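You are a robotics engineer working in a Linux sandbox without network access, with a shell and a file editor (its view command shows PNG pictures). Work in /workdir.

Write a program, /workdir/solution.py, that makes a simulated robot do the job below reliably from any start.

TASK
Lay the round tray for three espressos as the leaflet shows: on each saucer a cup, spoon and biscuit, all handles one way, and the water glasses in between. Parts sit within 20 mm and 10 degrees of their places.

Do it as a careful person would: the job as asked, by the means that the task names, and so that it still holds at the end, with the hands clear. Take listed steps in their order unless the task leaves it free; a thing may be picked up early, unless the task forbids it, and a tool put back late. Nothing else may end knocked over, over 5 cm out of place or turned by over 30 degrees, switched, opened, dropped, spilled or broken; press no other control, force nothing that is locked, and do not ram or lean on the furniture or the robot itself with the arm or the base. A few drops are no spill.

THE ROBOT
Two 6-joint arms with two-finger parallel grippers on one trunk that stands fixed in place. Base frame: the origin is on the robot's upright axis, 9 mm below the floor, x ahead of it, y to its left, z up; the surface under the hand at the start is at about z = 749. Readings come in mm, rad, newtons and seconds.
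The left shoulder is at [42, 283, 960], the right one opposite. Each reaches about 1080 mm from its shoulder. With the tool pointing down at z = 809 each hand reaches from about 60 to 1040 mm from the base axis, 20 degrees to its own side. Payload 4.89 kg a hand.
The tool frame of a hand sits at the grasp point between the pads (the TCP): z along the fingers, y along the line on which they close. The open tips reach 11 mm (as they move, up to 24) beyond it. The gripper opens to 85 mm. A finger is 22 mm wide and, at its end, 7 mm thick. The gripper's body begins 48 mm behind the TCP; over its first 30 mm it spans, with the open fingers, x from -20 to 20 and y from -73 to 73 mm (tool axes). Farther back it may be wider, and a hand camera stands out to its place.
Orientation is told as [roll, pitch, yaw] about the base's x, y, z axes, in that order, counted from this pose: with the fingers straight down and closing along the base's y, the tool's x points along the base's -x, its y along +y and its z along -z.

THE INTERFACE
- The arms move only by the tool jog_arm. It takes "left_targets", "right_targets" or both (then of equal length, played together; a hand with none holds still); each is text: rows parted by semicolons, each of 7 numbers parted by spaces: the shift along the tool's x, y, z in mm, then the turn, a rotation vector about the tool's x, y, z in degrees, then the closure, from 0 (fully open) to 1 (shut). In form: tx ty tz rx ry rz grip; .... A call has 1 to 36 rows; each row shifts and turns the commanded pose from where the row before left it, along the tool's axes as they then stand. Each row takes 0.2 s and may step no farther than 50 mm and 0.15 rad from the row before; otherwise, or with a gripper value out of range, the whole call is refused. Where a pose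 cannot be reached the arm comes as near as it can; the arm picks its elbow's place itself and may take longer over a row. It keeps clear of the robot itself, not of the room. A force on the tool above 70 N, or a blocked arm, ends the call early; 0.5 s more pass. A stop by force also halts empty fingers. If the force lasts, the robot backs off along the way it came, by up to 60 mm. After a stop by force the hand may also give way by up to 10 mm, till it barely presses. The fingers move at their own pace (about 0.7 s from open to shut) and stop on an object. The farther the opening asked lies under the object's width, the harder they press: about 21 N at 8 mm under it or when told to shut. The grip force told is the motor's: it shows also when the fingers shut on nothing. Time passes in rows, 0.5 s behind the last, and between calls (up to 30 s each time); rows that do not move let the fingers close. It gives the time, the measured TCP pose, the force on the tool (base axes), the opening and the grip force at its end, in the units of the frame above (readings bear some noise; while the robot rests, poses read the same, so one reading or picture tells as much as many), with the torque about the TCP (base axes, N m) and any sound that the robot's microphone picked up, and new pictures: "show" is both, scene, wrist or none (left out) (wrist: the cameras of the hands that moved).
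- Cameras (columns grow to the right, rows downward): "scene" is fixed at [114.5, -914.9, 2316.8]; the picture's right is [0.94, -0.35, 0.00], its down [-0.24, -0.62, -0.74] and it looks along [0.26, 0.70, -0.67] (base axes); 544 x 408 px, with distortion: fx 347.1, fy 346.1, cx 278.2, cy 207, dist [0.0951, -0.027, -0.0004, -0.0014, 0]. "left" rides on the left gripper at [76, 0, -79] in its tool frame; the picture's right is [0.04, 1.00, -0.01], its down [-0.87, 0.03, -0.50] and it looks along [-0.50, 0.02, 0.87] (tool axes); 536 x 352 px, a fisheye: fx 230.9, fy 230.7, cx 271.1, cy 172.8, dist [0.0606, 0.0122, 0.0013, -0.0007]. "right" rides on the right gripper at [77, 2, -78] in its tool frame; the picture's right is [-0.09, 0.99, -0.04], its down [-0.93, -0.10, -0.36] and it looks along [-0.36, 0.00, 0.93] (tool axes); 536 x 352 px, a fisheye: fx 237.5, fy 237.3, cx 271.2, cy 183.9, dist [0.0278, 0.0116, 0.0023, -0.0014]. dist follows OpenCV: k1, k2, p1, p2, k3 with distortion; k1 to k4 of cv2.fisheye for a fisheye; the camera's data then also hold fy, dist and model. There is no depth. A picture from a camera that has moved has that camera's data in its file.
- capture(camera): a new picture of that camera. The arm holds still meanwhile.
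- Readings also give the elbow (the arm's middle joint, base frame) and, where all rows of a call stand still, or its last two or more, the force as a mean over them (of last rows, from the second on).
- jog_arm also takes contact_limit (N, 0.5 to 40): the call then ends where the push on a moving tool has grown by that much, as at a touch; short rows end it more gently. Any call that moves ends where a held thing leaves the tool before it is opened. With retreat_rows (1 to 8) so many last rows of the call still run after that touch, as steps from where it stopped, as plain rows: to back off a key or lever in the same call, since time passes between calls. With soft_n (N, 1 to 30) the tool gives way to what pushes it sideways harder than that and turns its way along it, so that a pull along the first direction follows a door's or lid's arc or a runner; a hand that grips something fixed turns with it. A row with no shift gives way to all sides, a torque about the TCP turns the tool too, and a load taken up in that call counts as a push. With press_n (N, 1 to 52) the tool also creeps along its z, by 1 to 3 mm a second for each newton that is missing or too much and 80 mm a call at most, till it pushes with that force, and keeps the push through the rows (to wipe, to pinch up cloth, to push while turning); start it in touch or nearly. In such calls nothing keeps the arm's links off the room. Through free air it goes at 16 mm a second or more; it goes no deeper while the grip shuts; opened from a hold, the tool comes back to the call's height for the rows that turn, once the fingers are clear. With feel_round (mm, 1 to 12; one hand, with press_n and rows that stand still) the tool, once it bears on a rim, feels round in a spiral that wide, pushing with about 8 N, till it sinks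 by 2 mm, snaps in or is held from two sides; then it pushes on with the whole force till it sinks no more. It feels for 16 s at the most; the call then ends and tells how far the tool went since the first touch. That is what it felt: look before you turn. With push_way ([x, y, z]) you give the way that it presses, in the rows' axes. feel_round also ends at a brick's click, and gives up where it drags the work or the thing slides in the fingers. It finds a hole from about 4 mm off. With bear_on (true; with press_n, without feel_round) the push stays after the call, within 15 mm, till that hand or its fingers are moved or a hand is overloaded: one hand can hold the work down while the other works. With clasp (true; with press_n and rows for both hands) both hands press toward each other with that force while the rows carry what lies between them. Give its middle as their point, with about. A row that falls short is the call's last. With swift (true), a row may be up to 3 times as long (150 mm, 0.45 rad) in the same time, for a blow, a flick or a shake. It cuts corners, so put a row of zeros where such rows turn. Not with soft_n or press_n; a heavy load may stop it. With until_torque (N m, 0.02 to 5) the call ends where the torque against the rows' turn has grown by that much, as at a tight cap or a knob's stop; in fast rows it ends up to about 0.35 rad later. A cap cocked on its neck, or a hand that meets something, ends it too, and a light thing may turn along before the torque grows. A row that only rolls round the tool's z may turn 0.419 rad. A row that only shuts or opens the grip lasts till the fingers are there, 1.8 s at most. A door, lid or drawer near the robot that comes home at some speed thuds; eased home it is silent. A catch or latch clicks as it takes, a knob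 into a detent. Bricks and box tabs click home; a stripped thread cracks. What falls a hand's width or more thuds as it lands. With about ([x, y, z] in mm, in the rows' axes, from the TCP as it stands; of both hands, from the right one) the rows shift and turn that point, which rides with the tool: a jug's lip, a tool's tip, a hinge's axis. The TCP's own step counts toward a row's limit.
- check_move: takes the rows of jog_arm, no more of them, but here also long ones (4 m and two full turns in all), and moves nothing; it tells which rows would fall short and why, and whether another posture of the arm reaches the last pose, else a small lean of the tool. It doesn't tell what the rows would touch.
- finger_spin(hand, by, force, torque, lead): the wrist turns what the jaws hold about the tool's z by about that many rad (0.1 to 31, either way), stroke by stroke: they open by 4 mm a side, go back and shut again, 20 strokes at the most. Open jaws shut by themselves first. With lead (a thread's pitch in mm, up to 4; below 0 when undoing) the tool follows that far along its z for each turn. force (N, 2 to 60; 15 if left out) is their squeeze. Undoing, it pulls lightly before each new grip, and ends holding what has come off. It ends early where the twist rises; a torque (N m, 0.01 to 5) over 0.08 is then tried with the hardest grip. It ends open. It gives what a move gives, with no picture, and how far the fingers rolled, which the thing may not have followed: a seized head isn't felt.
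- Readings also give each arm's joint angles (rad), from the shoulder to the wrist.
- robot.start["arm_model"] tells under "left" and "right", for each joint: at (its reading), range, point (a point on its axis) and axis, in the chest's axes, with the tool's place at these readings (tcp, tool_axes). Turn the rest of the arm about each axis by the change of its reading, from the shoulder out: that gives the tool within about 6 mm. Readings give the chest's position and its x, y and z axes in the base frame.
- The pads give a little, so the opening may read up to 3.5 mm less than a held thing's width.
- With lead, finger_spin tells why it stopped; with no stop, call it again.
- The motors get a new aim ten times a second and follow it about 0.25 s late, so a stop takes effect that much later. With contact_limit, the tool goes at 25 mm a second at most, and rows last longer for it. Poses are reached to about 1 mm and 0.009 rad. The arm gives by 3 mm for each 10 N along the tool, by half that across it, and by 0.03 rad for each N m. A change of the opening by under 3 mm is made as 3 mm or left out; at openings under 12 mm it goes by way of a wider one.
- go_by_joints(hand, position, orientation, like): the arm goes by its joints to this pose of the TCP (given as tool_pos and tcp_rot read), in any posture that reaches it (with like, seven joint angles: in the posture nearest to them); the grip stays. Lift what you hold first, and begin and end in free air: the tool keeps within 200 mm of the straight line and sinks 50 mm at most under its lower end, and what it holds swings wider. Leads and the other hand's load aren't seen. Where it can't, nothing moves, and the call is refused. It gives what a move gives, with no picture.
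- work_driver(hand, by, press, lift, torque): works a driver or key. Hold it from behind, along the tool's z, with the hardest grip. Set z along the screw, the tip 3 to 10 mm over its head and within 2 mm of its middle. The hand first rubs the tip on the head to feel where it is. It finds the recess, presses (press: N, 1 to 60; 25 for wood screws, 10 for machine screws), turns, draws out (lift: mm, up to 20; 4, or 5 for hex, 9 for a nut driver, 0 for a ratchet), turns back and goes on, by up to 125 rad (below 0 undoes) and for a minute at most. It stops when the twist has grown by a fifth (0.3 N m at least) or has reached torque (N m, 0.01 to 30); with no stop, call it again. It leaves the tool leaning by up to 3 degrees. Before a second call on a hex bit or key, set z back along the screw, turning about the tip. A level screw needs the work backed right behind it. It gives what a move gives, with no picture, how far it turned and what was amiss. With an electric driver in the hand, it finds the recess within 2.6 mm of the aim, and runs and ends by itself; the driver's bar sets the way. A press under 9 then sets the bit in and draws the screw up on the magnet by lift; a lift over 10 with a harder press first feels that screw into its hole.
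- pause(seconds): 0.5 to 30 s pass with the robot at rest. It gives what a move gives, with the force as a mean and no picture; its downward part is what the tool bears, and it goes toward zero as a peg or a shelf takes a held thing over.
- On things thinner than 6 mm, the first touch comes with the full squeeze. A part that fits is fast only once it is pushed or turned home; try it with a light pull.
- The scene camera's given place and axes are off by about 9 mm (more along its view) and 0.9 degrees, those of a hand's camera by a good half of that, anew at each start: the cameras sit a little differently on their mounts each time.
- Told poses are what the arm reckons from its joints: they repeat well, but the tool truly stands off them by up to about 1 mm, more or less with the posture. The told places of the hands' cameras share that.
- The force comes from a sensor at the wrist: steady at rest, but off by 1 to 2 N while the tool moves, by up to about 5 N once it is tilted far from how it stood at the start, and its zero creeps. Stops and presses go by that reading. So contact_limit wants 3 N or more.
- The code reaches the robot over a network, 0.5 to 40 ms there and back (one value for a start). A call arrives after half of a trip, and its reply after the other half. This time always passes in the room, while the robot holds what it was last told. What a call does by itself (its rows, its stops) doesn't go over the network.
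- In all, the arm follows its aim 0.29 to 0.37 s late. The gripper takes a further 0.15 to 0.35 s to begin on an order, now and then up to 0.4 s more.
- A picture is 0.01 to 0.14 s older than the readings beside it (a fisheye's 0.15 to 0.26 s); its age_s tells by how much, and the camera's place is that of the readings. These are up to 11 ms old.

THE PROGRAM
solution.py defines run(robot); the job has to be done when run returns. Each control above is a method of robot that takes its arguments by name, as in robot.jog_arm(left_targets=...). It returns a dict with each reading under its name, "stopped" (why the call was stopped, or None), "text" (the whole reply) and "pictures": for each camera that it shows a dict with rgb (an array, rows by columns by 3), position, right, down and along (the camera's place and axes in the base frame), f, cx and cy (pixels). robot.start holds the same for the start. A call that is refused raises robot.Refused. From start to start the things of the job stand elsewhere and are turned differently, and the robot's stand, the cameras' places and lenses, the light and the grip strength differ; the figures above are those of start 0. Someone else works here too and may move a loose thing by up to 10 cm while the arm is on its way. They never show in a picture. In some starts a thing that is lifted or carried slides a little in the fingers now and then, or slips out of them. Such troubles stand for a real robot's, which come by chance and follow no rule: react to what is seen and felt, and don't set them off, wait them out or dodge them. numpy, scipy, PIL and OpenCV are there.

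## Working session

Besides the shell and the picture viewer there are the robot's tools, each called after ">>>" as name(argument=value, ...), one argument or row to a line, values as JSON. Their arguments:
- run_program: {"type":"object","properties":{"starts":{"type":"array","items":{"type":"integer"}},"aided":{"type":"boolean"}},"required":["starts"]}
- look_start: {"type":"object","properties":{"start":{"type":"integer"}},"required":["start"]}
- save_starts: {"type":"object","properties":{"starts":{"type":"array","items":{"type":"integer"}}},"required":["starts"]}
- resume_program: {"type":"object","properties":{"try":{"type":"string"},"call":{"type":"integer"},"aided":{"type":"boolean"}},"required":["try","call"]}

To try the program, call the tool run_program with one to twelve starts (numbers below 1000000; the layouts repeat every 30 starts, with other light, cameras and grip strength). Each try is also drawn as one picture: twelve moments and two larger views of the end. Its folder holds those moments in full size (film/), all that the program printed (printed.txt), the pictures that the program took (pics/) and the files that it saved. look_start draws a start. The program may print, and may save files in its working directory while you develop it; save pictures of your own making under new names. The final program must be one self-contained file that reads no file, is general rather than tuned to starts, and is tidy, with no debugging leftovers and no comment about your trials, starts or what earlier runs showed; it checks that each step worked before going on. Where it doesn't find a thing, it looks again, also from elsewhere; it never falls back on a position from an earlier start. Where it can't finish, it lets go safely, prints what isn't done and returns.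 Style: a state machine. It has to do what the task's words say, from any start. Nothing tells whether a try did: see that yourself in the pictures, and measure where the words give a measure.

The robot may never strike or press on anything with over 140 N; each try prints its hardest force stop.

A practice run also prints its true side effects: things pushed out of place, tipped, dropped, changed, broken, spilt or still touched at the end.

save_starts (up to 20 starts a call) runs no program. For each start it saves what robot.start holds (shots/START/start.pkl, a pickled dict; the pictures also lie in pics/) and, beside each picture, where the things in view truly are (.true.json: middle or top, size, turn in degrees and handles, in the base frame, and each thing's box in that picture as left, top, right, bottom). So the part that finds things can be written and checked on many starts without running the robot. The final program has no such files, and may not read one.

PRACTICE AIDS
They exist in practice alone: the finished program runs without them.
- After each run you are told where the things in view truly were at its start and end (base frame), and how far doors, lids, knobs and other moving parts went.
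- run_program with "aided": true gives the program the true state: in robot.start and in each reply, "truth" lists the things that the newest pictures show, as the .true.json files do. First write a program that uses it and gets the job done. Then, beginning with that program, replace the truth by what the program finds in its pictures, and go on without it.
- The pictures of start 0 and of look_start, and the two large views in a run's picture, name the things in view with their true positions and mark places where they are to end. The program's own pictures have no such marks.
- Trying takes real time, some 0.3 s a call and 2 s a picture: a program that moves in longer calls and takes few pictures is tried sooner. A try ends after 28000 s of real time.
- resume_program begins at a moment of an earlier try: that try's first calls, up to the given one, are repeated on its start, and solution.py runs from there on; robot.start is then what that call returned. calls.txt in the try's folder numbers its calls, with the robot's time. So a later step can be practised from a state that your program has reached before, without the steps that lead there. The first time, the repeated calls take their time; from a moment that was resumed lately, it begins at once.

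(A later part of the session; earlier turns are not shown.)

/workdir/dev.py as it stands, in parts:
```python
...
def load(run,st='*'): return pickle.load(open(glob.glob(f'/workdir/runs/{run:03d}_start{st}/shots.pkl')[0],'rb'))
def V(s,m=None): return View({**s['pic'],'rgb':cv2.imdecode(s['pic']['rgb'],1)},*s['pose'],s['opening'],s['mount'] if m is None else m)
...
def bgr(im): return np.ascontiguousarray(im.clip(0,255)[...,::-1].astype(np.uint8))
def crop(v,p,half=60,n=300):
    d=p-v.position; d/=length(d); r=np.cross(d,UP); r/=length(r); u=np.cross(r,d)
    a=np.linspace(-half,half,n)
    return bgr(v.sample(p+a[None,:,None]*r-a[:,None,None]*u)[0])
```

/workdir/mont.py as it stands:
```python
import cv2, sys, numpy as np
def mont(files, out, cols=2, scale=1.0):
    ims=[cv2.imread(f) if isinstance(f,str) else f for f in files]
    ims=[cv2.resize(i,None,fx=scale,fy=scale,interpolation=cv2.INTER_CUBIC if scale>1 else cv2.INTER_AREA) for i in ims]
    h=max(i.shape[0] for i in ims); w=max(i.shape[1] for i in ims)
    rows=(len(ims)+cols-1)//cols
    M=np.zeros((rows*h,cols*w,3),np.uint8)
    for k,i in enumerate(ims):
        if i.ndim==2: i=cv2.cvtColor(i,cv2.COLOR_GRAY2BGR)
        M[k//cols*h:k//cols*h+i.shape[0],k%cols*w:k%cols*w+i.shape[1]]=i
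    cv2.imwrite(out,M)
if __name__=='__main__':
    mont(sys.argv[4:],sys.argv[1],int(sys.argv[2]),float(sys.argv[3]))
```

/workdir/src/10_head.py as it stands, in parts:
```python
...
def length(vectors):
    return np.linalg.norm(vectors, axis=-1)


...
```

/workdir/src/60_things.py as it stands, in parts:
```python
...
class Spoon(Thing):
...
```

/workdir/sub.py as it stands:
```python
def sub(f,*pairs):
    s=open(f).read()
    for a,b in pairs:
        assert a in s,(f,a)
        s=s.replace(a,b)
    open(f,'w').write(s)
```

```bash
cd /workdir; cat src/60_things.py src/65_finder.py; cat t8.py dev.py
```

```text
def oval(half_x, half_y, height, count, middle=0.0):
    """Points on a level ellipse, each followed by its outward normal."""
    spokes = heading((np.arange(count) + 0.5) * 2 * np.pi / count)
    normals = spokes * [half_y, half_x, 0]
    return np.hstack([spokes * [half_x, half_y, 0] + [middle, 0, height], normals / length(normals)[:, None]])


def both_sides(points, normal):
    """Points with their outward normal, and their mirror images."""
    edge = np.hstack([points, np.tile(normal, (len(points), 1))])
    return np.vstack([edge, edge * np.tile(1 - 2 * np.abs(normal), 2)])


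def hole(outline):
    return outline * [1, 1, 1, -1, -1, -1]


class Thing:
    """A part, or a place for one. Its position is the middle of its foot; measures are nominal.

    symmetry: in how many turns about the upright it looks the same.
    OUTLINE, TINT: its edges, and the mix of log colours that is higher inside them than outside.
    heights: how far above the table its foot may be. sure: the match from which it counts as seen.
    POSTS: upright cylinders that cover it, as (x, y, top, radius, slope of a hollow top).
    pinch, bite, shifts: the point that the fingers take, how far their tips go beyond it, and how
    far along the thing it may be moved. width, room: its width there, and the extra opening.
    azimuths, tilts, crosses: the hand's allowed turn about the upright, about the line on which
    the fingers close, and across that line, in degrees.
    slide: how far the fingers come in along themselves. span, sag: how far it stands out and hangs
    down when carried. drop: how high above its place it is let go.
    """

    symmetry, heights, sure = 1, (1, 6, 11, 16), 0.45
    bite, shifts, crosses, slide, sag, drop = 0.0, [0], [0], 0.0, 0.0, 0.5

    def __init__(self, position, yaw, size, pitch=0.0):
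        self.position, self.yaw, self.size, self.pitch = np.array(position, float), yaw, size, pitch
        self.match = 0.0

    def at(self, points):
        return self.position + self.size * np.asarray(points, float) @ yawed(self.yaw).T

    def posts(self):
        posts = np.array(self.POSTS, float)
        return np.column_stack([self.at(posts[:, :3]), self.size * posts[:, 3], posts[:, 4]])

    def in_the_way(self):
        """Those of its posts that the hand which takes it has to keep off."""
        return np.zeros((0, 5))

    def distance(self, other):
        return length((self.position - other.position)[:2])

    def angle(self, other):
        return np.degrees(abs(wrap(self.yaw - other.yaw, 2 * np.pi / self.symmetry)))

    @property
    def grip_width(self):
        return self.size * self.width

    @property
    def opening(self):
        return self.grip_width + self.room

    def grasps(self):
        """Tool poses in its own frame, and how awkward each is."""
        *angles, shift = combinations(self.azimuths, self.tilts, self.crosses, [0, 180], self.shifts)
        azimuth, tilt, cross, flip = np.radians(angles)
        axes = Rotation.from_euler("ZXY", np.column_stack([azimuth, cross, -tilt])).as_matrix()
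        axes = axes @ yawed(flip) @ TOOL_DOWN
        tips = self.size * (self.pinch + np.outer(shift, [1, 0, self.pitch])) + self.bite * axes[:, :, 2]
        if not self.bite:
            # A flat thing is taken by the lower corner of the tips.
            tips += heading(azimuth) * (7 * np.tanh(3 * tilt))[:, None] + np.outer(11 * np.sin(tilt), UP)
        awkward = tilt ** 2 + 4 * (cross - cross.mean()) ** 2 + 0.01 * np.abs(shift)
        return tips - tip_depth(self.grip_width) * axes[:, :, 2], axes, awkward


class Saucer(Thing):
    name, symmetry = "saucer", 48
    OUTLINE, TINT, heights = oval(63, 63, 16.5, 72), (0, 0, 1), (2, 9)
    POSTS = [(0, 0, 18, 63, 0.19)]
    pinch, bite, width, room = (0, -57.5, 20.5), 11.3, 6, 12
    azimuths, tilts, crosses = [0], [0], [48]
    slide, span, sag, drop = 30.0, 63, 42, 4.0


class Spoon(Thing):
    name, on_saucer, facing = "spoon", (40, -4, 16), 90
    OUTLINE = np.vstack([oval(15, 10, 7, 20, middle=34.5),
                         both_sides(np.linspace((-47, 3.9, 5.5), (17, 2.2, 5.5), 22), (0, 1, 0))])
    TINT, heights = (-1.7, 0, 0.7), (2, 9, 14, 19)
    POSTS = [(34, 0, 9, 13, 0)] + [(x, 0, 9, 4, 0) for x in range(-46, 20, 8)]
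    pinch, shifts, width, room = (0, 0, 1.5), [0, -11, -22, -33], 6.5, 12
    azimuths, tilts, crosses = [0, 180], [15, 22, 30, 38], range(-24, 25, 4)
    span = 50


class Biscuit(Thing):
    name, symmetry, on_saucer, facing = "biscuit", 2, (-46.5, 0, 19), 90
    OUTLINE = np.vstack([both_sides(np.linspace((-19, 18.3, 4.5), (19, 18.3, 4.5), 14), (0, 1, 0)),
                         both_sides(np.linspace((22, -16, 4.5), (22, 16, 4.5), 12), (1, 0, 0))])
    TINT, heights = (1.5, -1.5, 0), (6, 17)
    POSTS = [(0, 0, 9, 19, 0)] + [(x, y, 8, 9, 0) for x in (-14, 14) for y in (-11, 0, 11)]
    pinch, width, room = (0, 0, -2.5), 44, 12
    azimuths, tilts = [90, 270], range(20, 51, 5)
    span = 29


class Cup(Thing):
    name, on_saucer, facing = "cup", (0, 0, 10.7), -90
    OUTLINE, TINT = np.vstack([oval(29, 29, 54.5, 48), hole(oval(25.5, 25.5, 54.5, 48))]), (0, 0, 1)
    HANDLE = both_sides([(x, 3.5, 32 + 0.93 * np.sqrt(15 ** 2 - (x - 36) ** 2)) for x in range(32, 51, 2)], (0, 1, 0))
    POSTS = [(0, 0, 55, 30, 0), (33, 0, 51, 6, 0), (40, 0, 51, 6, 0), (47, 0, 50, 6, 0)]
    pinch, bite, width, room = (0, 0, 46), 10, 58, 12
    azimuths, tilts = range(0, 360, 10), range(0, 61, 5)
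    span = 45

    def in_the_way(self):
        return self.posts()[1:]


class Glass(Thing):
    name, symmetry = "glass", 48
    OUTLINE, TINT = np.vstack([oval(26.8, 26.8, 74.5, 48), hole(oval(24.4, 24.4, 74.5, 48))]), (-0.5, -0.5, 0)
    heights = (0, 5, 10)
    POSTS = [(0, 0, 75, 27, 0)]
    pinch, bite, width, room = (0, 0, 64), 10, 53, 14
    azimuths, tilts = [0], range(0, 61, 5)
    span = 27


ORDER = (Saucer, Spoon, Biscuit, Cup, Glass)


class Finder:
    """Finds things of one kind by matching their outline to the edges in some views."""

    STEP = 1.3

    def __init__(self, kind, size, views, cups=()):
        self.kind, self.size, self.views = kind, size, views
        self.tints = [cv2.GaussianBlur(np.log(view.rgb + 12) @ np.float32(kind.TINT), (0, 0), 0.6) for view in views]
        self.clears = [view.clear.copy() for view in views]
        for view, clear in zip(views, self.clears):
            for cup in cups:
                body = cup.at(np.vstack([oval(30, 30, 55, 24), oval(24, 24, 10, 24)])[:, :3])
                cv2.fillConvexPoly(clear, cv2.convexHull(view.project(body).astype(np.int32)), 0)

    def sample(self, points):
        """For each view, the tint at a grid of points and whether they are in plain sight."""
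        for view, tint, clear in zip(self.views, self.tints, self.clears):
            pixels = view.project(points).astype(np.float32)
            yield cv2.remap(tint, pixels, None, cv2.INTER_CUBIC), cv2.remap(clear, pixels, None, cv2.INTER_NEAREST)

    def edges(self, poses, outline):
        """By view, pose (x, y, z, yaw, pitch) and outline point: the tint's fall across and along it, and its weight."""
        points, normals = self.size * outline[:, :3], outline[:, 3:]
        probes = np.concatenate([points + 1.1 * way for way in (-normals, normals, -np.cross(UP, normals), np.cross(UP, normals))])
        placed = poses[:, None, :3] + probes @ yawed(poses[:, 3]).transpose(0, 2, 1)
        placed[..., 2] += np.outer(poses[:, 4], probes[:, 0])
        tint, clear = np.array(list(self.sample(placed))).reshape(len(self.views), 2, len(poses), 4, -1).transpose(1, 3, 0, 2, 4)
        return tint[0] - tint[1], tint[2] - tint[3], clear[0] * clear[1]

    def refine(self, thing, level=False):
        """The best match near a thing's pose; with level, at its height."""
        outline, kind = self.kind.OUTLINE, self.kind
        turns = {Spoon: 0.025, Biscuit: 0.05}.get(kind, 0)
        ranges = [1, 1, 0 if level else 3, turns, 0.05 if kind is Spoon and not level else 0]
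        moves = np.column_stack(combinations(*[[0, -step, step] if step else [0] for step in ranges]))
        pose = np.array([*thing.position, thing.yaw, thing.pitch])
        weights = self.edges(pose[None], outline)[2]
        total = max(weights.sum(), 0.4 * weights.size)
        for scale in (1, 1, 1, 0.5, 0.5, 0.25, 0.25, 0.12):
            poses = pose + scale * moves
            across, along, _ = self.edges(poses, outline)
            sharpness = (weights * across / np.sqrt(np.hypot(across, along) + 0.05)).sum((0, 2)) / total
            pose = poses[np.argmax(sharpness - 0.3 * poses[:, 4] ** 2)]
        across, along, _ = self.edges(pose[None], outline)
        found = kind(pose[:3], pose[3], self.size, pose[4])
        found.match = (weights * across / (np.hypot(across, 2 * along) + 0.04)).sum() / total
        found.in_sight = weights.mean()
        return found

    def handle_yaw(self, cup):
        """The way in which a cup's handle points."""
        yaws = np.radians(np.arange(0, 360, 1.0))
        poses = np.column_stack([np.tile(cup.position, (len(yaws), 1)), yaws, 0 * yaws])
        across, along, weights = self.edges(poses, Cup.HANDLE)
        sides = (weights * across / (np.hypot(across, 2 * along) + 0.12)).reshape(len(self.views), len(yaws), 2, -1).mean(-1)
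        score = np.abs(sides.sum(-1)).sum(0)
        return yaws[score.argmax()]

    def candidates(self, centre, radius):
        """Rough poses at which the outline fits, round a point on the table."""
        kind, outline = self.kind, self.kind.OUTLINE
        yaws = np.radians({Spoon: np.arange(0, 360, 4), Biscuit: np.arange(0, 180, 7.5)}.get(kind, [0]))
        half = int(self.size * length(outline[:, :2]).max() / self.STEP) + 1
        grid = level_grid(centre, radius + half * self.STEP, radius + half * self.STEP, self.STEP)
        best, poses = np.zeros(grid.shape[:2], np.float32), np.zeros((*grid.shape[:2], 2))
        for height in kind.heights:
            field, count = 0, 0
            for tint, clear in self.sample(grid + (height + self.size * outline[:, 2].mean()) * UP):
                slope = np.array(slopes(tint, 0.6))
                field, count = field - slope * clear / (np.hypot(*slope) + 0.025), count + clear
            field /= np.maximum(count, 1.3)
            for yaw in yaws:
                cells = np.round(self.size * outline[:, :3] @ yawed(yaw).T / self.STEP).astype(int) + half
                normals, score = outline[:, 3:] @ yawed(yaw).T / len(outline), 0
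                for axis in (0, 1):
                    kernel = np.zeros((2 * half + 1, 2 * half + 1), np.float32)
                    np.add.at(kernel, (cells[:, 0], cells[:, 1]), normals[:, axis])
                    score = score + cv2.filter2D(field[axis], -1, kernel)
                poses[score > best] = height, yaw
                best = np.maximum(best, score)
        best[length(grid - centre) > radius] = 0
        for _ in range(5):
            cell = np.unravel_index(best.argmax(), best.shape)
            if best[cell] > 0.5 * kind.sure:
                yield kind(grid[cell] + poses[cell][0] * UP, poses[cell][1], self.size)
            best[length(grid - grid[cell]) < 18] = 0
from dev import *
from multiprocessing import Pool
cv2.setNumThreads(1)
kinds=[K for K in ORDER if K.name in sys.argv[1].split(',')]
def one(f):
    D=pickle.load(open(f,'rb')); z,size=D['tray'][0][2],D['tray'][2]; R=[]
    I=[i for i,s in enumerate(D['shots']) if s['tag']=='pair']; done=set()
    for i in I[::2]:
        ss=D['shots'][i:i+2]; c=np.append(ss[0]['target'][:2],z); T=things(ss[1],size); vs=None
        for K in kinds:
            near=[t for t in T if type(t) is K and length((t.position-c)[:2])<150]
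            key=(K.name,tuple(np.round(c[:2]/30)),len([t for t in T if length((t.position-c)[:2])<150]))
            if key in done or (not near and (i//2)%3): continue
            done.add(key); vs=vs or [V(s) for s in ss]
            F=Finder(K,size,vs,[] if K in(Cup,Glass) else [t for t in T if type(t) is Cup])
            C=sorted([F.refine(k) for k in F.candidates(c,160)],key=lambda k:-k.match)
            for t in near:
                m=[k for k in C if k.distance(t)<8]; k=m[0] if m else F.refine(t)
                if K is Cup: k.yaw=F.handle_yaw(k)
                R.append((K.name,'T' if m else 'M',f,i,k.match,k.in_sight,*((k.position-t.position)@yawed(t.yaw*(K in(Spoon,Cup)))),np.degrees(wrap(k.yaw-t.yaw,2*np.pi/K.symmetry)),length((t.position-c)[:2]),length((t.position-D['tray'][0])[:2])<180,*t.position))
            for k in C:
                d=min([k.distance(t) for t in T if type(t) is K],default=999)
                if d>25: R.append((K.name,'F',f,i,k.match,k.in_sight,d,0,k.position[2]-z,0,length((k.position-c)[:2]),0,*k.position))
    return R
if __name__=='__main__':
    t0=time.time()
    R=sum(Pool(2).map(one,sorted(glob.glob(sys.argv[2] if len(sys.argv)>2 else 'runs/01[126]_*/shots.pkl'))),[]); pickle.dump(R,open('v/R.pkl','wb'))
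    np.set_printoptions(precision=2)
    for K in kinds:
        for on in (0,1):
            A=np.array([r[4:] for r in R if r[0]==K.name and r[1]=='T' and r[11]==on]); M=[r for r in R if r[0]==K.name and r[1]=='M' and r[11]==on]
            print(K.name,'tray' if on else 'board',len(A),'missed',[(round(float(r[4]),2),round(float(r[5]),2),round(r[10])) for r in M][:6],len(M),'match',np.percentile(A[:,0],[0,5,50]))
            A=A[A[:,6]<70]; print('    near',len(A),'minmatch',A[:,0].min().round(2),'mean',A[:,2:6].mean(0),'sd',A[:,2:6].std(0),'max',np.abs(A[:,2:6]).max(0))
        print('    false',[(round(float(r[4]),2),round(r[6])) for r in sorted([r for r in R if r[0]==K.name and r[1]=='F'],key=lambda r:-r[4])[:6]])
    print(time.time()-t0)
import pickle,glob,time,sys
from mont import mont
for f in sorted(glob.glob('/workdir/src/[0-9]*.py')): exec(compile(open(f).read(),f,'exec'))
np.set_printoptions(precision=1,suppress=True,linewidth=200)
def conv(t, s):
    for K in ORDER:
        if K.name in t['name']:
            p = np.array(t['centre'][:2] + [t['foot_top_z'][0]]); y = np.radians(t['yaw'])
            if K is Cup: p -= 11 * s * heading(y)
            if K is Spoon: p[2] = t['centre'][2] - 5.5
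            if K is Biscuit: p[2] = t['centre'][2] - 4.5
            k = K(p, y, s); k.t = t
            return k
def load(run,st='*'): return pickle.load(open(glob.glob(f'/workdir/runs/{run:03d}_start{st}/shots.pkl')[0],'rb'))
def V(s,m=None): return View({**s['pic'],'rgb':cv2.imdecode(s['pic']['rgb'],1)},*s['pose'],s['opening'],s['mount'] if m is None else m)
def things(s,size): return [c for c in (conv(t,size) for t in s['truth']) if c]
def bgr(im): return np.ascontiguousarray(im.clip(0,255)[...,::-1].astype(np.uint8))
def crop(v,p,half=60,n=300):
    d=p-v.position; d/=length(d); r=np.cross(d,UP); r/=length(r); u=np.cross(r,d)
    a=np.linspace(-half,half,n)
    return bgr(v.sample(p+a[None,:,None]*r-a[:,None,None]*u)[0])
```

```bash
cd /workdir; cat src/50_tray.py src/70_plan.py src/80_table.py src/90_job.py src/dev_aided.py; cat build.sh t5.py; ps aux | grep t8 | head
```

```text
def find_tray(view, around):
    """The middle and the radius of the large dark disc near a point, or None."""
    step = 4.0
    grid = level_grid(around, 400, 600, step)
    colours, clear = view.sample(grid)
    along_x, along_y = slopes(np.log(colours.mean(-1) + 10))
    weight = clear / (np.hypot(along_x, along_y) + 0.03)
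    best, found = 0.4, None
    for radius in np.arange(0.82, 1.19, 0.015) * TRAY_RADIUS:
        offsets = level_grid(np.zeros(3), radius + 10, radius + 10, step)
        ring = np.exp(-0.5 * ((length(offsets) - radius) / (0.6 * step)) ** 2)
        ring = (offsets * (ring / ring.sum() / radius)[..., None]).astype(np.float32)
        score = sum(cv2.filter2D(slope * weight, -1, ring[..., axis], borderType=cv2.BORDER_CONSTANT)
                    for axis, slope in enumerate((along_x, along_y)))
        if score.max() > best:
            best, found = score.max(), (grid.reshape(-1, 3)[score.argmax()], radius)
    return found


def robust_fit(misfit, values, expected, spread, noise):
    """Values that make the misfit small, sparing outliers and keeping near those expected."""
    for _ in range(8):
        errors = misfit(values)
        change = np.stack([misfit(values + step) - errors for step in 1e-3 * np.diag(spread)], 1) / 1e-3
        scale = max(noise, 1.5 * np.median(np.abs(errors)))
        weighted = change.T / (scale ** 2 + errors ** 2)
        values = values - spread * np.linalg.solve(weighted @ change + np.eye(len(values)),
                                                   weighted @ errors + (values - expected) / spread)
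    return values, np.abs(misfit(values))


def rim_pixels(view, centre, radius, window):
    """Pixels on the tray's outline, where the camera looks out over its rim."""
    spokes = heading(np.linspace(0, 2 * np.pi, 120, endpoint=False))
    radii = radius + np.arange(-window - 4, window + 4, 0.25)
    colours, clear = view.sample(centre + spokes[:, None] * radii[:, None])
    rise = np.gradient(cv2.GaussianBlur(colours.mean(-1), (25, 1), 4), axis=1)[:, 16:-16]
    best, strength = rise.argmax(1), rise.max(1)
    points = centre + spokes * radii[best + 16, None]
    good = clear.all(1) & (best > 0) & (best < rise.shape[1] - 1) & (dot(points - view.position, spokes) > 0)
    if good.any():
        good &= strength > 0.45 * np.percentile(strength[good], 75)
    return view.project(points)[good]


def calibrate(views, centre, radius, height_spread):
    """Fit the camera's mount and the tray's rim to views of the rim from several sides."""
    values = expected = np.concatenate([np.zeros(6), centre, [radius, 0.0]])
    spread = np.array([4, 4, 10, 0.008, 0.008, 0.008, 30, 30, height_spread, 20, 0.15])

    def misfit(values):
        errors = []
        for view, pixels in zip(views, edges):
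            view.remount(values[:6])
            points = view.cast(pixels, values[8])
            pixel_size = length(points - view.position) / view.focal[0]
            errors.append((length(points - values[6:9]) - values[9]) / pixel_size - values[10])
        return np.concatenate(errors)

    for window in (30, 10, 5):
        edges = [rim_pixels(view, values[6:9], values[9], window) for view in views]
        if sum(len(pixels) > 30 for pixels in edges) < len(views) - 1:
            raise Trouble("the tray's rim is not in sight")
        values, errors = robust_fit(misfit, values, expected, spread, 0.3)
    if np.median(errors) > 1.0:
        raise Trouble("the views of the tray disagree")
    return values[:6], values[6:9], values[9]


def table_heading(views, tray_foot):
    """The angle from the base's x to the table's depth, from the table's front edge."""
    step = 2.0
    grid = level_grid(tray_foot - [220, 0, 0], 300, 420, step)
    angles = np.radians(np.arange(-40, 40, 0.2))
    total = np.zeros(len(angles))
    for view in views:
        colours, clear = view.sample(grid)
        along_x, along_y = slopes(np.log(colours.mean(-1) + 10))
        size = np.hypot(along_x, along_y)
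        edge = (clear > 0) & (size > 0.015)
        points, ways = (grid - tray_foot)[edge], np.arctan2(along_y, along_x)[edge]
        weights = np.sqrt(size[edge])
        for index, angle in enumerate(angles):
            depth = -points @ heading(angle)
            fits = (np.abs(wrap(ways - angle)) < 0.15) & (depth > 0.5 * TRAY_RADIUS)
            lines = np.bincount((depth[fits] / step).astype(int), weights[fits], minlength=3)
            total[index] += np.convolve(lines, [1, 2, 1]).max()
    return angles[total.argmax()]




Plan = namedtuple("Plan", "cost hand thing place pick put")


def gaps(middles, radii, posts):
    """For each pose and post, the least gap between the post and the pose's balls."""
    least = np.full((len(middles), len(posts)), np.inf)
    low, high = middles.min(0) - radii[:, None], middles.max(0) + radii[:, None]
    for index, (x, y, top, radius, slope) in enumerate(posts):
        near = (low[:, 2] < top + 30) & (np.maximum(low[:, :2] - [x, y], [x, y] - high[:, :2]).max(1) < radius + 30)
        if near.any():
            points = middles[:, near]
            aside = np.hypot(points[..., 0] - x, points[..., 1] - y) - radius
            above = points[..., 2] - top - slope * np.minimum(aside, 0)
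            gap = np.hypot(np.maximum(aside, 0), np.maximum(above, 0)) + np.minimum(np.maximum(aside, above), 0)
            least[:, index] = (gap - radii[near]).min(1)
    return least


def rate_grasps(hand, thing, posts):
    """For each grasp of a thing where it stands: its cost and the tool's pose."""
    offsets, frames, awkward = thing.grasps()
    turns = yawed(thing.yaw + np.arange(thing.symmetry) * 2 * np.pi / thing.symmetry)
    positions, axes = thing.position + offsets @ turns.transpose(0, 2, 1), turns[:, None] @ frames
    slack, roll, out, _ = hand.arm.solve(positions, axes)
    cost = (awkward + 0.3 * np.maximum(1 - slack / 30, 0) ** 2 + 0.004 * roll ** 2
            + 1.5 * np.maximum(-dot(axes[..., 2], out), 0) ** 2)
    able = hand.arm.reaches(positions, axes) & hand.arm.reaches(positions + 30 * UP, axes)
    cost[~able] = np.inf
    if able.any():
        posts = np.concatenate([posts, thing.in_the_way()])
        stages = [(thing.slide, thing.opening), (0, thing.opening if thing.slide else thing.size * thing.width)]
        gap = np.min([gaps(*hand.bulk((positions - back * axes[..., 2])[able], axes[able], opening), posts)
                      for back, opening in stages], 0)
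        if not thing.bite:
            # The tips stay above the wide things that a flat one lies on.
            wide = posts[:, 3] > 50
            rise = np.clip(0.3 - gap[:, wide].min(1), 0, 5)
            gap[:, wide] += rise[:, None]
            positions[able] += np.outer(rise, UP)
            cost[able] += 0.15 * rise
        tight = np.maximum(1 - gap / 10, 0) ** 2 + np.maximum(-gap, 0)
        cost[able] += np.where(gap.min(1) > -2, tight.sum(1), np.inf)
    best = cost.argmin(0), np.arange(len(offsets))
    return cost[best], positions[best], axes[best]


def plan_move(hands, thing, place, posts):
    """The best way to bring a thing to a place in one grasp; it costs infinity if there is none."""
    plans = []
    for hand in hands:
        pick_cost, *picks = rate_grasps(hand, thing, posts)
        put_cost, *puts = rate_grasps(hand, place, posts) if np.isfinite(pick_cost).any() else (pick_cost, *picks)
        cost = pick_cost + put_cost
        best = cost.argmin()
        plans.append(Plan(cost[best], hand, thing, place, (picks[0][best], picks[1][best]), (puts[0][best], puts[1][best])))
    return min(plans, key=lambda plan: plan.cost)


class Table:
    """What is known of the tray, the parts and their places."""

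    # The leaflet's plan: bearings about the tray's middle from the back, far places first.
    SAUCER_RING, SAUCER_BEARINGS = 92.0, np.radians([0, 120, -120])
    GLASS_RING, GLASS_BEARINGS = 121.0, np.radians([60, -60, 180])

    def __init__(self, rim, radius, facing):
        self.size = radius / TRAY_RADIUS
        self.tray = Thing(rim - self.size * TRAY_RIM * UP, facing, self.size)
        self.height = self.tray.position[2]
        self.things, self.felt = [], []

    def all_of(self, kind):
        return [thing for thing in self.things if isinstance(thing, kind)]

    def nearest(self, place, within=np.inf):
        """The part of the place's kind that is nearest to it, or None."""
        near = [thing for thing in self.all_of(type(place)) if thing.offset(place)[0] < within]
        return min(near, key=place.offset, default=None)

    def places(self, kind):
        tray = self.tray
        if kind is Glass:
            return [Glass(point, 0, self.size) for point in tray.at(self.GLASS_RING * heading(self.GLASS_BEARINGS) + TRAY_FLOOR * UP)]
        saucers = [Saucer(point, 0, self.size) for point in tray.at(self.SAUCER_RING * heading(self.SAUCER_BEARINGS) + TRAY_FLOOR * UP)]
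        if kind is Saucer:
            return saucers
        places = []
        for saucer in saucers:
            saucer.position[:2] = (self.nearest(saucer, 30) or saucer).position[:2]
            position = saucer.position + tray.at(kind.on_saucer) - tray.position
            places.append(kind(position, tray.yaw + np.radians(kind.facing), self.size))
        return places

    def posts(self, without=None):
        fixed = [[*self.tray.at([0, 0, 26]), self.size * TRAY_RADIUS, 1.15], [*self.tray.at([0, 0, TRAY_FLOOR]), 3000, 0]]
        return np.concatenate([fixed + self.felt] + [thing.posts() for thing in self.things if thing is not without])


class Job:
    """The state machine: each state is a method that returns the next one."""

    def __init__(self, robot):
        self.hands = [Hand(robot, side) for side in ("left", "right")]
        self.hand = self.hands[0]
        self.table = self.plan = self.place = None
        self.tries = Counter()

    def run(self):
        state = self.measure_tray
        while state:
            try:
                state = state()
            except Trouble as trouble:
                print(f"{state.__name__}: {trouble}")
                self.tries["trouble"] += 1
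                state = self.recover if self.tries["trouble"] < 12 else None

    def use(self, hand):
        """Work with this hand, the other out of its way."""
        for other in self.hands:
            if other is not hand:
                other.park()
        self.hand = hand
        return hand

    def survey(self, point, hand=None):
        """Look at the things round a point from two sides."""
        target = np.append(point[:2], self.table.height + 35)
        hand = hand or self.hand
        if target[1] * hand.arm.mirror[1] > 200:
            hand = self.hands[int(target[1] < 0)]
        self.use(hand)
        side = 0.17 if hand.position[1] < target[1] else -0.17
        self.table.update([hand.look(target, 235, (0, lean)) for lean in (side, -side)], target)

    def rise(self, height=130):
        hand = self.hand
        if hand.position[2] < self.table.height + height - 5:
            hand.move(hand.arm.drawn_in(np.append(hand.position[:2], self.table.height + height), hand.axes), hand.axes)

    def is_filled(self, place):
        thing = self.table.nearest(place, 9)
        return thing is not None and thing.offset(place)[1] < np.radians(6)

    def measure_tray(self):
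        hand = self.use(self.hands[0])
        around = np.array([800.0, 0.0, 765.0])
        rim, radius = find_tray(hand.look(around + [0, 80, 0], 470, roll=0), around)
        views, fits = [], []
        for hand in self.hands[::-1]:
            self.use(hand)
            inward = hand.arm.mirror[1]
            own = [hand.look(rim - [0, 40 * inward, 0], distance, (forward, left * inward), roll, aside)
                   for distance, forward, left, roll, aside in
                   [(330, 0.1, 0, 2.6, 0), (320, 0.1, 0.26, 1.3, -0.35), (320, 0.1, -0.17, 1.3, 0.35), (460, 0.1, 0, 0, 0),
                    (300, 0.35, 0, -1.4, 0), (210, 0, -0.17, -1.4, 0)]]
            if not fits:
                _, rim, radius = calibrate(own, rim, radius, 20)
                hand.opening = 0
                spot = rim + [-60, -60 * inward, tip_depth(0) - (TRAY_RIM - TRAY_FLOOR) * radius / TRAY_RADIUS]
                hand.move(spot + 14 * UP, TOOL_DOWN)
                if hand.feel(spot - 12 * UP, TOOL_DOWN, 3) < 2:
                    raise Trouble("the tray's floor was not felt")
                print("touch", hand.position[2] - spot[2])
                rim[2] += hand.position[2] - spot[2]
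                hand.opening = FULL_OPENING
                hand.move(spot + 130 * UP, TOOL_DOWN)
            hand.mount, rim, radius = calibrate(own, rim, radius, 0.1)
            fits.append([*rim, radius])
            views += own
        *rim, radius = np.mean(fits, 0)
        print("fits", np.round(fits, 1))
        self.table = Table(rim, radius, table_heading(views, rim - TRAY_RIM * UP))
        return self.search

    def search(self):
        for spot in ([0, 360, 0], [130, 340, 0], [-40, -320, 0], [150, -320, 0]):
            self.survey(self.table.tray.at(spot))
        return self.choose

    def choose(self):
        table = self.table
        for kind in ORDER:
            places = table.places(kind)
            empty = [index for index, place in enumerate(places) if not self.is_filled(place) and self.tries[kind, index] < 3]
            if empty:
                break
        else:
            return self.finish
        self.place = places[empty[0]]
        self.tries[kind, empty[0]] += 1
        taken = [table.nearest(place, 30) for place in places if place is not self.place]
        free = [thing for thing in table.all_of(kind) if thing not in taken]
        if table.nearest(self.place, 50):
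            free = [table.nearest(self.place)]
        if not free:
            return self.search
        self.plan = min((plan_move(self.hands, thing, self.place, table.posts(thing)) for thing in free), key=lambda plan: plan.cost)
        return self.inspect

    def inspect(self):
        self.survey(self.plan.thing.position, self.plan.hand)
        thing = self.table.nearest(self.plan.thing, 20)
        if thing is None:
            raise Trouble("it has gone")
        self.plan = plan_move(self.hands, thing, self.place, self.table.posts(thing))
        if np.isinf(self.plan.cost):
            raise Trouble("no way")
        return self.pick

    def pick(self):
        _, hand, thing, _, (position, axes), _ = self.plan
        self.use(hand)
        entry = position - thing.slide * axes[:, 2]
        hand.opening = thing.opening
        hand.move(hand.arm.drawn_in(np.append(entry[:2], self.table.height + 135), axes), axes)
        if not self.table.still_there(thing, hand.view()):
            raise Trouble("it was moved")
        hand.move(entry + 20 * UP, axes, 0.6)
        left = hand.feel(entry, axes)
        if thing.slide and left < 4:
            left = hand.feel(position, axes)
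        if isinstance(thing, Spoon) and hand.reading["stopped"] and left > 1.2:
            tips = hand.position + np.concatenate(gripper_parts(hand.opening)) @ axes.T
            lowest = tips[:, 2].min()
            if lowest > self.table.height + BOARD_TOP + 4:
                print("   rail", round(left, 1), round(lowest - self.table.height, 1))
                middle = position + axes @ [-8 * np.sign(axes[2, 0]), 0, tip_depth(hand.opening)]
                self.table.felt += [[*(middle + aside * axes[:, 1])[:2], lowest + 2, 7, 0] for aside in (-12, 0, 12)]
                self.rise()
                return self.inspect
        if left > 6:
            raise Trouble(f"the hand met something {left:.1f}")
        if hand.reading["stopped"] and not thing.slide:
            print("   touched")
            hand.move(hand.position + (tip_depth(thing.size * thing.width) - tip_depth(thing.opening)) * UP, axes)
        width = hand.grip(thing.size * thing.width - thing.squeeze)
        print("   left", round(left, 1), "width", width, hand.reading[hand.side + "_gripper_force"], hand.reading["stopped"], "lean", np.degrees(np.arcsin(axes[2, :2])))
        if width < 1 or abs(width - thing.size * thing.width) > 6:
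            raise Trouble("bad grip")
        return self.carry

    def carry(self):
        _, hand, thing, place, pick, (position, axes) = self.plan
        posts = self.table.posts(thing)
        held = (thing.position - pick[0]) @ pick[1]
        for height in max(pick[0][2], position[2]) + thing.sag + np.arange(30, 200, 10):
            ends = [(hand.arm.drawn_in(np.append(point[:2], height), frame), frame) for point, frame in (pick, (position, axes))]
            positions, frames = hand.arm.route(*ends, True, 80)
            feet = positions + frames @ held - thing.sag * UP
            if min(gaps(*hand.bulk(positions, frames, hand.width), posts).min(),
                   gaps(feet[:, None], np.zeros(1), posts + [0, 0, 0, thing.size * thing.span, 0]).min()) > 15:
                break
        self.table.things.remove(thing)
        self.table.felt.clear()
        hand.move(*ends[0], 0.4)
        print("   lifted", hand.width, round(height - pick[0][2]))
        hand.move(*ends[1], 0.7, level=True)
        hand.move(position + 12 * UP + thing.sag * (UP + 0.5 * axes[:, 2] * [1, 1, 0]), axes, 0.5)
        print("   there", hand.width)
        return self.put_down

    def put_down(self):
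        _, hand, thing, place, _, (position, axes) = self.plan
        if self.table.still_there(None, hand.view()):
            pass
        left = hand.feel(position + thing.drop * UP, axes, 15 if thing.sag else 4)
        print("   put left", round(left, 1), bool(hand.reading["stopped"]), hand.reading[hand.side + "_contact_force"])
        hand.grip(thing.opening)
        if thing.slide:
            hand.move(hand.position - thing.slide * axes[:, 2], axes, 0.2)
        self.rise()
        return self.check

    def check(self):
        self.survey(self.place.position)
        return self.choose

    def recover(self):
        if self.plan:
            self.hand.grip(max(self.hand.opening, self.plan.thing.opening))
        self.rise()
        return self.search

    def finish(self):
        for hand in self.hands:
            hand.park()


def run(robot):
    Job(robot).run()


import pickle, traceback
np.set_printoptions(precision=1, suppress=True, linewidth=200)
SHOTS = []
import builtins
LOG = open('log.txt', 'w')
def print(*a): builtins.print(*a, file=LOG, flush=True)
def conv(t, s):
    for K in ORDER:
        if K.name in t['name']:
            p = np.array(t['centre'][:2] + [t['foot_top_z'][0]]); y = np.radians(t['yaw'])
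            if K is Cup: p -= 11 * s * heading(y)
            if K is Spoon: p[2] = t['centre'][2] - 5.5
            if K is Biscuit: p[2] = t['centre'][2] - 4.5
            k = K(p, y, s); k.t = t
            return k
def _view(self):
    r = self.robot.capture(camera=self.side)
    pic = r["pictures"][self.side]
    v = View(pic, self.position, self.axes, min(self.width, FULL_OPENING), self.mount)
    v.truth = r.get('truth')
    v.rec = dict(cam=self.side, pic={**pic, 'rgb': cv2.imencode('.png', pic['rgb'])[1]}, truth=v.truth, pose=(self.position, self.axes),
                 opening=min(self.width, FULL_OPENING), mount=self.mount, tag='cal', time=self.reading['time'])
    SHOTS.append(v.rec)
    return v
Hand.view = _view
def _update(self, views, target):
    for v in views: v.rec.update(tag='pair', target=target)
    seen = [c for c in (conv(t, self.size) for t in views[-1].truth) if c]
    near = lambda t: length((t.position - target)[:2]) < 170
    for t in self.things:
        if near(t) and not any(type(c) is type(t) and c.offset(t)[0] < 4 for c in seen): print('   GONE', JOB.hand.reading['time'], t.name, t.position, [c.position for c in seen if type(c) is type(t)])
    self.things = [t for t in self.things if not near(t)] + [t for t in seen if near(t)]
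Table.update = _update
def _still(self, thing, view):
    view.rec.update(tag='hover' if thing else 'held', kind=JOB.plan.thing.name, target=(thing or JOB.plan.place).position)
    if thing is None:
        c = min((c for c in (conv(t, self.size) for t in view.truth) if type(c) is type(JOB.place)), key=JOB.place.offset, default=None)
        if c: print('   held', c.position - JOB.place.position - (JOB.hand.position - JOB.plan.put[0]), round(np.degrees(wrap(c.yaw - JOB.place.yaw, 2 * np.pi / c.symmetry))), 'tilt', c.t['tilt'])
        return True
    return any(type(c) is type(thing) and c.offset(thing)[0] < 4 for c in (conv(t, self.size) for t in view.truth))
Table.still_there = _still
_check = Job.check
def check(self):
    r = _check(self)
    c = self.table.nearest(self.place)
    print(self.hand.reading['time'], self.place.name, self.plan.hand.side, round(self.plan.cost, 1), 'ERR', (c.position - self.place.position) @ yawed(self.table.tray.yaw),
          round(np.degrees(wrap(c.yaw - self.place.yaw, 2 * np.pi / c.symmetry))), 'tilt', c.t['tilt'])
    return r
Job.check = check
def run(robot):
    global JOB
    JOB = Job(robot)
    try:
        JOB.run()
    except Exception:
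        print(traceback.format_exc())
    t = JOB.table
    pickle.dump(dict(shots=SHOTS, tray=t and (t.tray.position, t.tray.yaw, t.size), mounts={h.side: h.mount for h in JOB.hands}), open('shots.pkl', 'wb'))
#!/bin/bash
cd /workdir; cat src/[0-9]*.py $1 > solution.py; python -m py_compile solution.py
import sys,time
from common import truth,start
for f in ['10_head','20_arm','30_gripper','40_view','45_hand','50_tray','60_things','70_plan']: exec(open(f'src/{f}.py').read())
np.set_printoptions(precision=1,suppress=True,linewidth=200)
class R: pass
def conv(t,s):
    for K in ORDER:
        if K.name in t['name']:
            p=np.array(t['centre'][:2]+[t['foot_top_z'][0]]); y=np.radians(t['yaw'])
            if K is Cup: p-=11*s*heading(y)
            return K(p,y,s)
for st in range(30):
    r=R(); r.start=start(st); H=[Hand(r,s) for s in ('left','right')]
    T=truth(st); tr=[t for t in T if 'tray' in t['name']][0]; s=tr['size'][0]/350
    th=[c for c in (conv(t,s) for t in T) if c]
    bs=sorted([t.position for t in th if type(t) is Biscuit],key=lambda p:p[0]); d=bs[-1]-bs[0]; hd=np.arctan2(d[1],d[0])
    tray=Thing(tr['centre'][:2]+[tr['foot_top_z'][0]],hd,s)
    base=np.array([[*tray.at([0,0,26]),175*s,1.15],[*tray.at([0,0,5]),3000,0]])
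    done=[]; line=f'{st} h{np.degrees(hd):.0f} n{len(th)} '; t0=time.time()
    for K in ORDER:
        for a in ([0,120,-120] if K is not Glass else [60,-60,180]):
            c=heading(np.radians(a))*(122.5 if K is Glass else 91)+[0,0,5]
            off,y={Spoon:([38.5,-4,16],90),Biscuit:([-45.5,0,19],90),Cup:([0,0,10.7],-90)}.get(K,([0,0,0],0))
            pl=K(tray.at(c+off),hd+np.radians(y),s)
            ps=[plan_move(H,t,pl,np.concatenate([base]+[o.posts() for o in th+done if o is not t])) for t in th if type(t) is K]
            if not ps: continue
            p=min(ps,key=lambda p:p.cost); th.remove(p.thing); done.append(pl)
            line+=f'{p.hand.side[0]}{p.cost:.1f}/{np.degrees(np.arccos(-p.put[1][2,2])):.0f} '
        line+='| '
    print(line,round(time.time()-t0))
agent     3309  0.0  0.0   4320  2624 ?        S    21:36   0:00 grep t8
```

```bash
cd /workdir; for i in $(seq 50); do [ -f /tmp/bash_jobs.1000/914f710d1cdc/rc ] && break; sleep 10; done; cat /tmp/bash_jobs.1000/914f710d1cdc/stdout; tail -5 /tmp/bash_jobs.1000/914f710d1cdc/stderr
```

```text
saucer board 73 missed [] 0 match [0.53 0.82 0.89]
    near 36 minmatch 0.86 mean [-0.3   0.16 -2.14 -0.  ] sd [0.48 0.73 0.84 1.88] max [1.36 1.8  3.62 3.  ]
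saucer tray 211 missed [] 0 match [0.7  0.73 0.9 ]
    near 108 minmatch 0.7 mean [-0.14  0.16 -0.47  0.1 ] sd [0.56 0.6  0.88 1.05] max [1.49 1.68 2.49 3.5 ]
    false [(0.38, 138), (0.38, 91), (0.37, 32), (0.37, 91), (0.36, 34), (0.36, 39)]
spoon board 127 missed [(0.65, 0.55, 141)] 1 match [0.44 0.61 0.76]
    near 76 minmatch 0.6 mean [-0.51  0.86 -1.77 -0.31] sd [0.66 1.11 2.99 1.41] max [ 2.99  3.59 14.37  3.72]
spoon tray 84 missed [(0.44, 1.0, 145), (0.6, 1.0, 79), (0.61, 0.76, 34), (0.65, 0.74, 139), (0.69, 0.55, 127), (0.67, 0.66, 107)] 58 match [0.46 0.57 0.68]
    near 36 minmatch 0.57 mean [-0.63  1.07 -2.34 -0.63] sd [0.52 1.33 1.66 2.04] max [1.55 3.55 5.37 3.51]
    false [(0.74, 238), (0.74, 126), (0.74, 91), (0.73, 168), (0.73, 93), (0.72, 136)]
biscuit board 187 missed [(0.56, 0.56, 147)] 1 match [0.55 0.61 0.73]
    near 45 minmatch 0.74 mean [-0.31  0.01 -0.44  0.21] sd [0.59 0.53 1.06 0.44] max [1.47 1.31 2.39 1.43]
biscuit tray 103 missed [(0.04, 0.02, 141)] 1 match [0.72 0.77 0.84]
    near 47 minmatch 0.81 mean [-0.7  -0.04 -0.65 -0.02] sd [0.93 0.47 2.05 0.53] max [2.63 1.   6.   1.15]
    false [(0.75, 74), (0.66, 370), (0.6, 182), (0.59, 136), (0.58, 130), (0.58, 128)]
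cup board 101 missed [] 0 match [0.4  0.45 0.78]
    near 40 minmatch 0.63 mean [-0.17 -0.22  0.53 -0.07] sd [0.74 0.6  0.68 2.26] max [1.68 1.3  1.9  8.  ]
cup tray 85 missed [] 0 match [0.43 0.5  0.69]
    near 29 minmatch 0.43 mean [ -0.18   0.     0.78 -56.83] sd [ 0.74  0.63  0.93 43.8 ] max [  2.59   1.27   2.49 108.  ]
    false [(0.4, 469), (0.37, 138), (0.34, 102), (0.34, 112), (0.33, 115), (0.33, 290)]
glass board 231 missed [] 0 match [0.55 0.8  0.91]
    near 45 minmatch 0.89 mean [-0.31  0.06 -2.76 -0.01] sd [0.62 0.71 0.74 1.59] max [1.48 2.22 3.87 3.  ]
glass tray 30 missed [] 0 match [0.65 0.72 0.86]
    near 27 minmatch 0.65 mean [-0.05 -0.05 -2.82  0.06] sd [0.5  0.67 0.65 0.63] max [1.59 1.53 3.99 1.5 ]
    false [(0.42, 256), (0.37, 369), (0.34, 238), (0.3, 238), (0.29, 142), (0.28, 141)]
660.8204870223999
```

```bash
cd /workdir
cat mont.py; cat > t9.py <<'E'
from dev import *
import functools
@functools.lru_cache(2)
def L(f): return pickle.load(open(f,'rb'))
R=pickle.load(open('v/R.pkl','rb'))
def show(rs,name,half=65,n=200,tint=None,up=5,cols=6):
    ims=[]
    for r in rs:
        D=L(r[2]); p=np.array(r[-3:])+[0,0,up]
        for j in ((0,) if tint else (0,1)):
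            v=V(D['shots'][r[3]+j]); im=crop(v,p,half,n)
            im2=im.copy(); cv2.putText(im2,f'{r[0]}{r[1]} {r[4]:.2f} {r[2][5:17]}',(2,12),0,0.4,(0,0,255),1); cv2.circle(im2,(n//2,n//2),2,(0,255,0),-1); ims.append(im2)
            if tint:
                t=np.log(im[...,::-1]+12.)@tint; t=(t-np.median(t))*200+128; ims.append(bgr(np.dstack([t]*3)))
    while len(ims)%cols: ims.append(ims[0]*0)
    cv2.imwrite(f'v/{name}.png',np.vstack([np.hstack(ims[i:i+cols]) for i in range(0,len(ims),cols)]))
def uniq(rs,n):
    o=[]
    for r in rs:
        if not any(q[2]==r[2] for q in o): o.append(r)
    return o[:n]
def top(k,t,n): return uniq(sorted([r for r in R if r[0]==k and r[1]==t],key=lambda r:-r[4]),n)
if __name__=='__main__':
    show(top('spoon','F',6)+uniq(sorted([r for r in R if r[0]=='spoon' and r[1]=='M'],key=lambda r:r[10]),3)+top('biscuit','F',3),'a',tint=Spoon.TINT)
E
cp v/R.pkl v/R1.pkl; python t9.py
```

```text
import cv2, sys, numpy as np
def mont(files, out, cols=2, scale=1.0):
    ims=[cv2.imread(f) if isinstance(f,str) else f for f in files]
    ims=[cv2.resize(i,None,fx=scale,fy=scale,interpolation=cv2.INTER_CUBIC if scale>1 else cv2.INTER_AREA) for i in ims]
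    h=max(i.shape[0] for i in ims); w=max(i.shape[1] for i in ims)
    rows=(len(ims)+cols-1)//cols
    M=np.zeros((rows*h,cols*w,3),np.uint8)
    for k,i in enumerate(ims):
        if i.ndim==2: i=cv2.cvtColor(i,cv2.COLOR_GRAY2BGR)
        M[k//cols*h:k//cols*h+i.shape[0],k%cols*w:k%cols*w+i.shape[1]]=i
    cv2.imwrite(out,M)
if __name__=='__main__':
    mont(sys.argv[4:],sys.argv[1],int(sys.argv[2]),float(sys.argv[3]))
```

View /workdir/v/a.png

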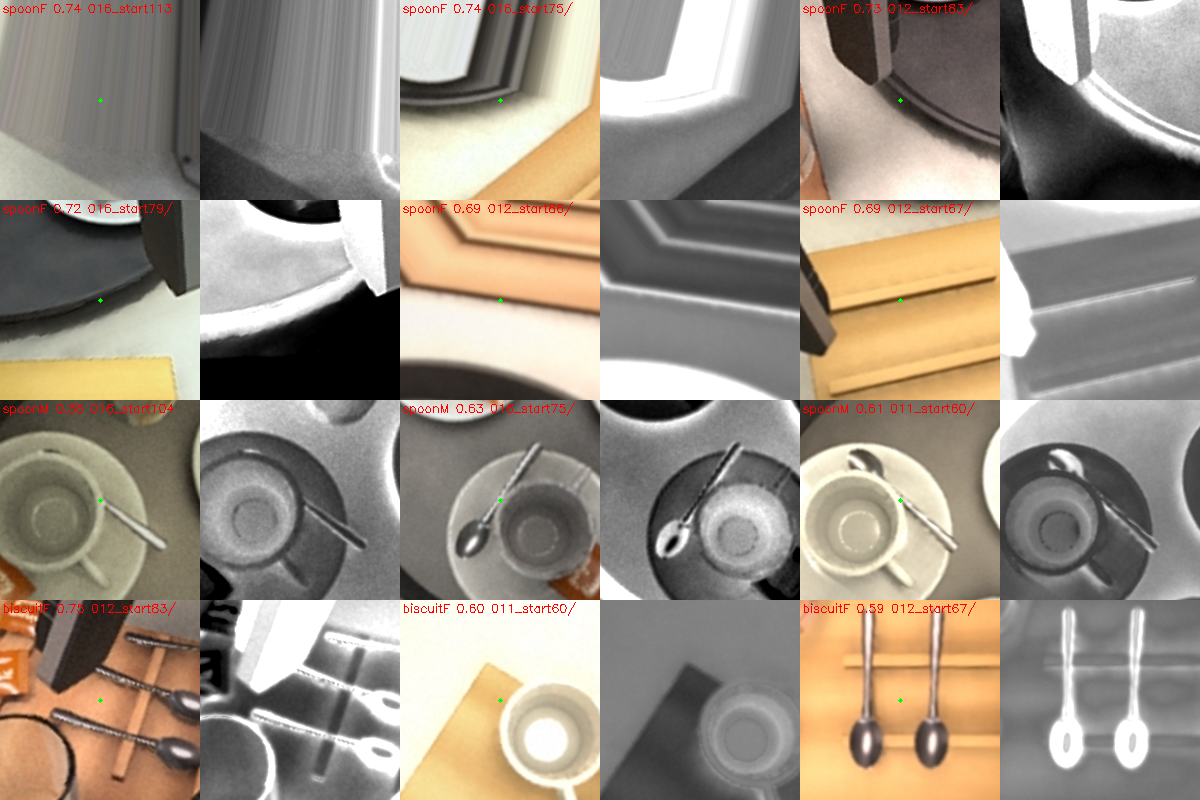

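```bash
cd /workdir; python - <<'E'
from sub import sub
sub('t8.py',("1 if 0 else 0","")) if 0 else None
sub('t8.py',(",length((t.position-D['tray'][0])[:2])<180,*t.position))",",length((t.position-D['tray'][0])[:2])<180,*k.position,k.yaw,k.pitch,t.yaw,*t.position))"),
 ("length((k.position-c)[:2]),0,*k.position))","length((k.position-c)[:2]),0,*k.position,k.yaw,k.pitch,0,*k.position))"))
E
(python t8.py saucer,spoon,biscuit,cup,glass > v/t8.out 2>&1 &) ; cat > /tmp/s.py <<'E'
import sys; sys.path.insert(0,'/workdir')
from t9 import *
a=[r for r in R if r[0]=='cup' and r[1]=='T' and r[10]<70]
show(uniq(sorted([r for r in a if r[11]],key=lambda r:r[4]),6)+uniq(sorted([r for r in a if not r[11]],key=lambda r:-abs(r[9])),3),'a',up=40,half=60)
E
python /tmp/s.py
```

```text
(no output)
```

View /workdir/v/a.png

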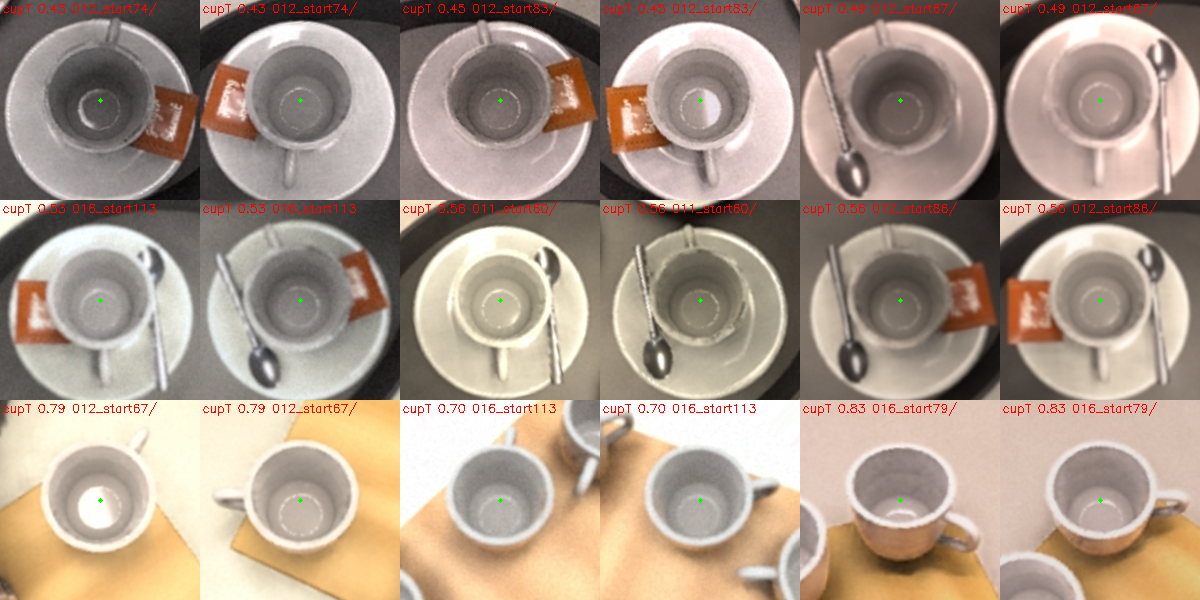

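```bash
cd /workdir; for i in $(seq 57); do grep -q "^[0-9]" v/t8.out && break; sleep 10; done; tail -1 v/t8.out
```

```text
(no output)
```

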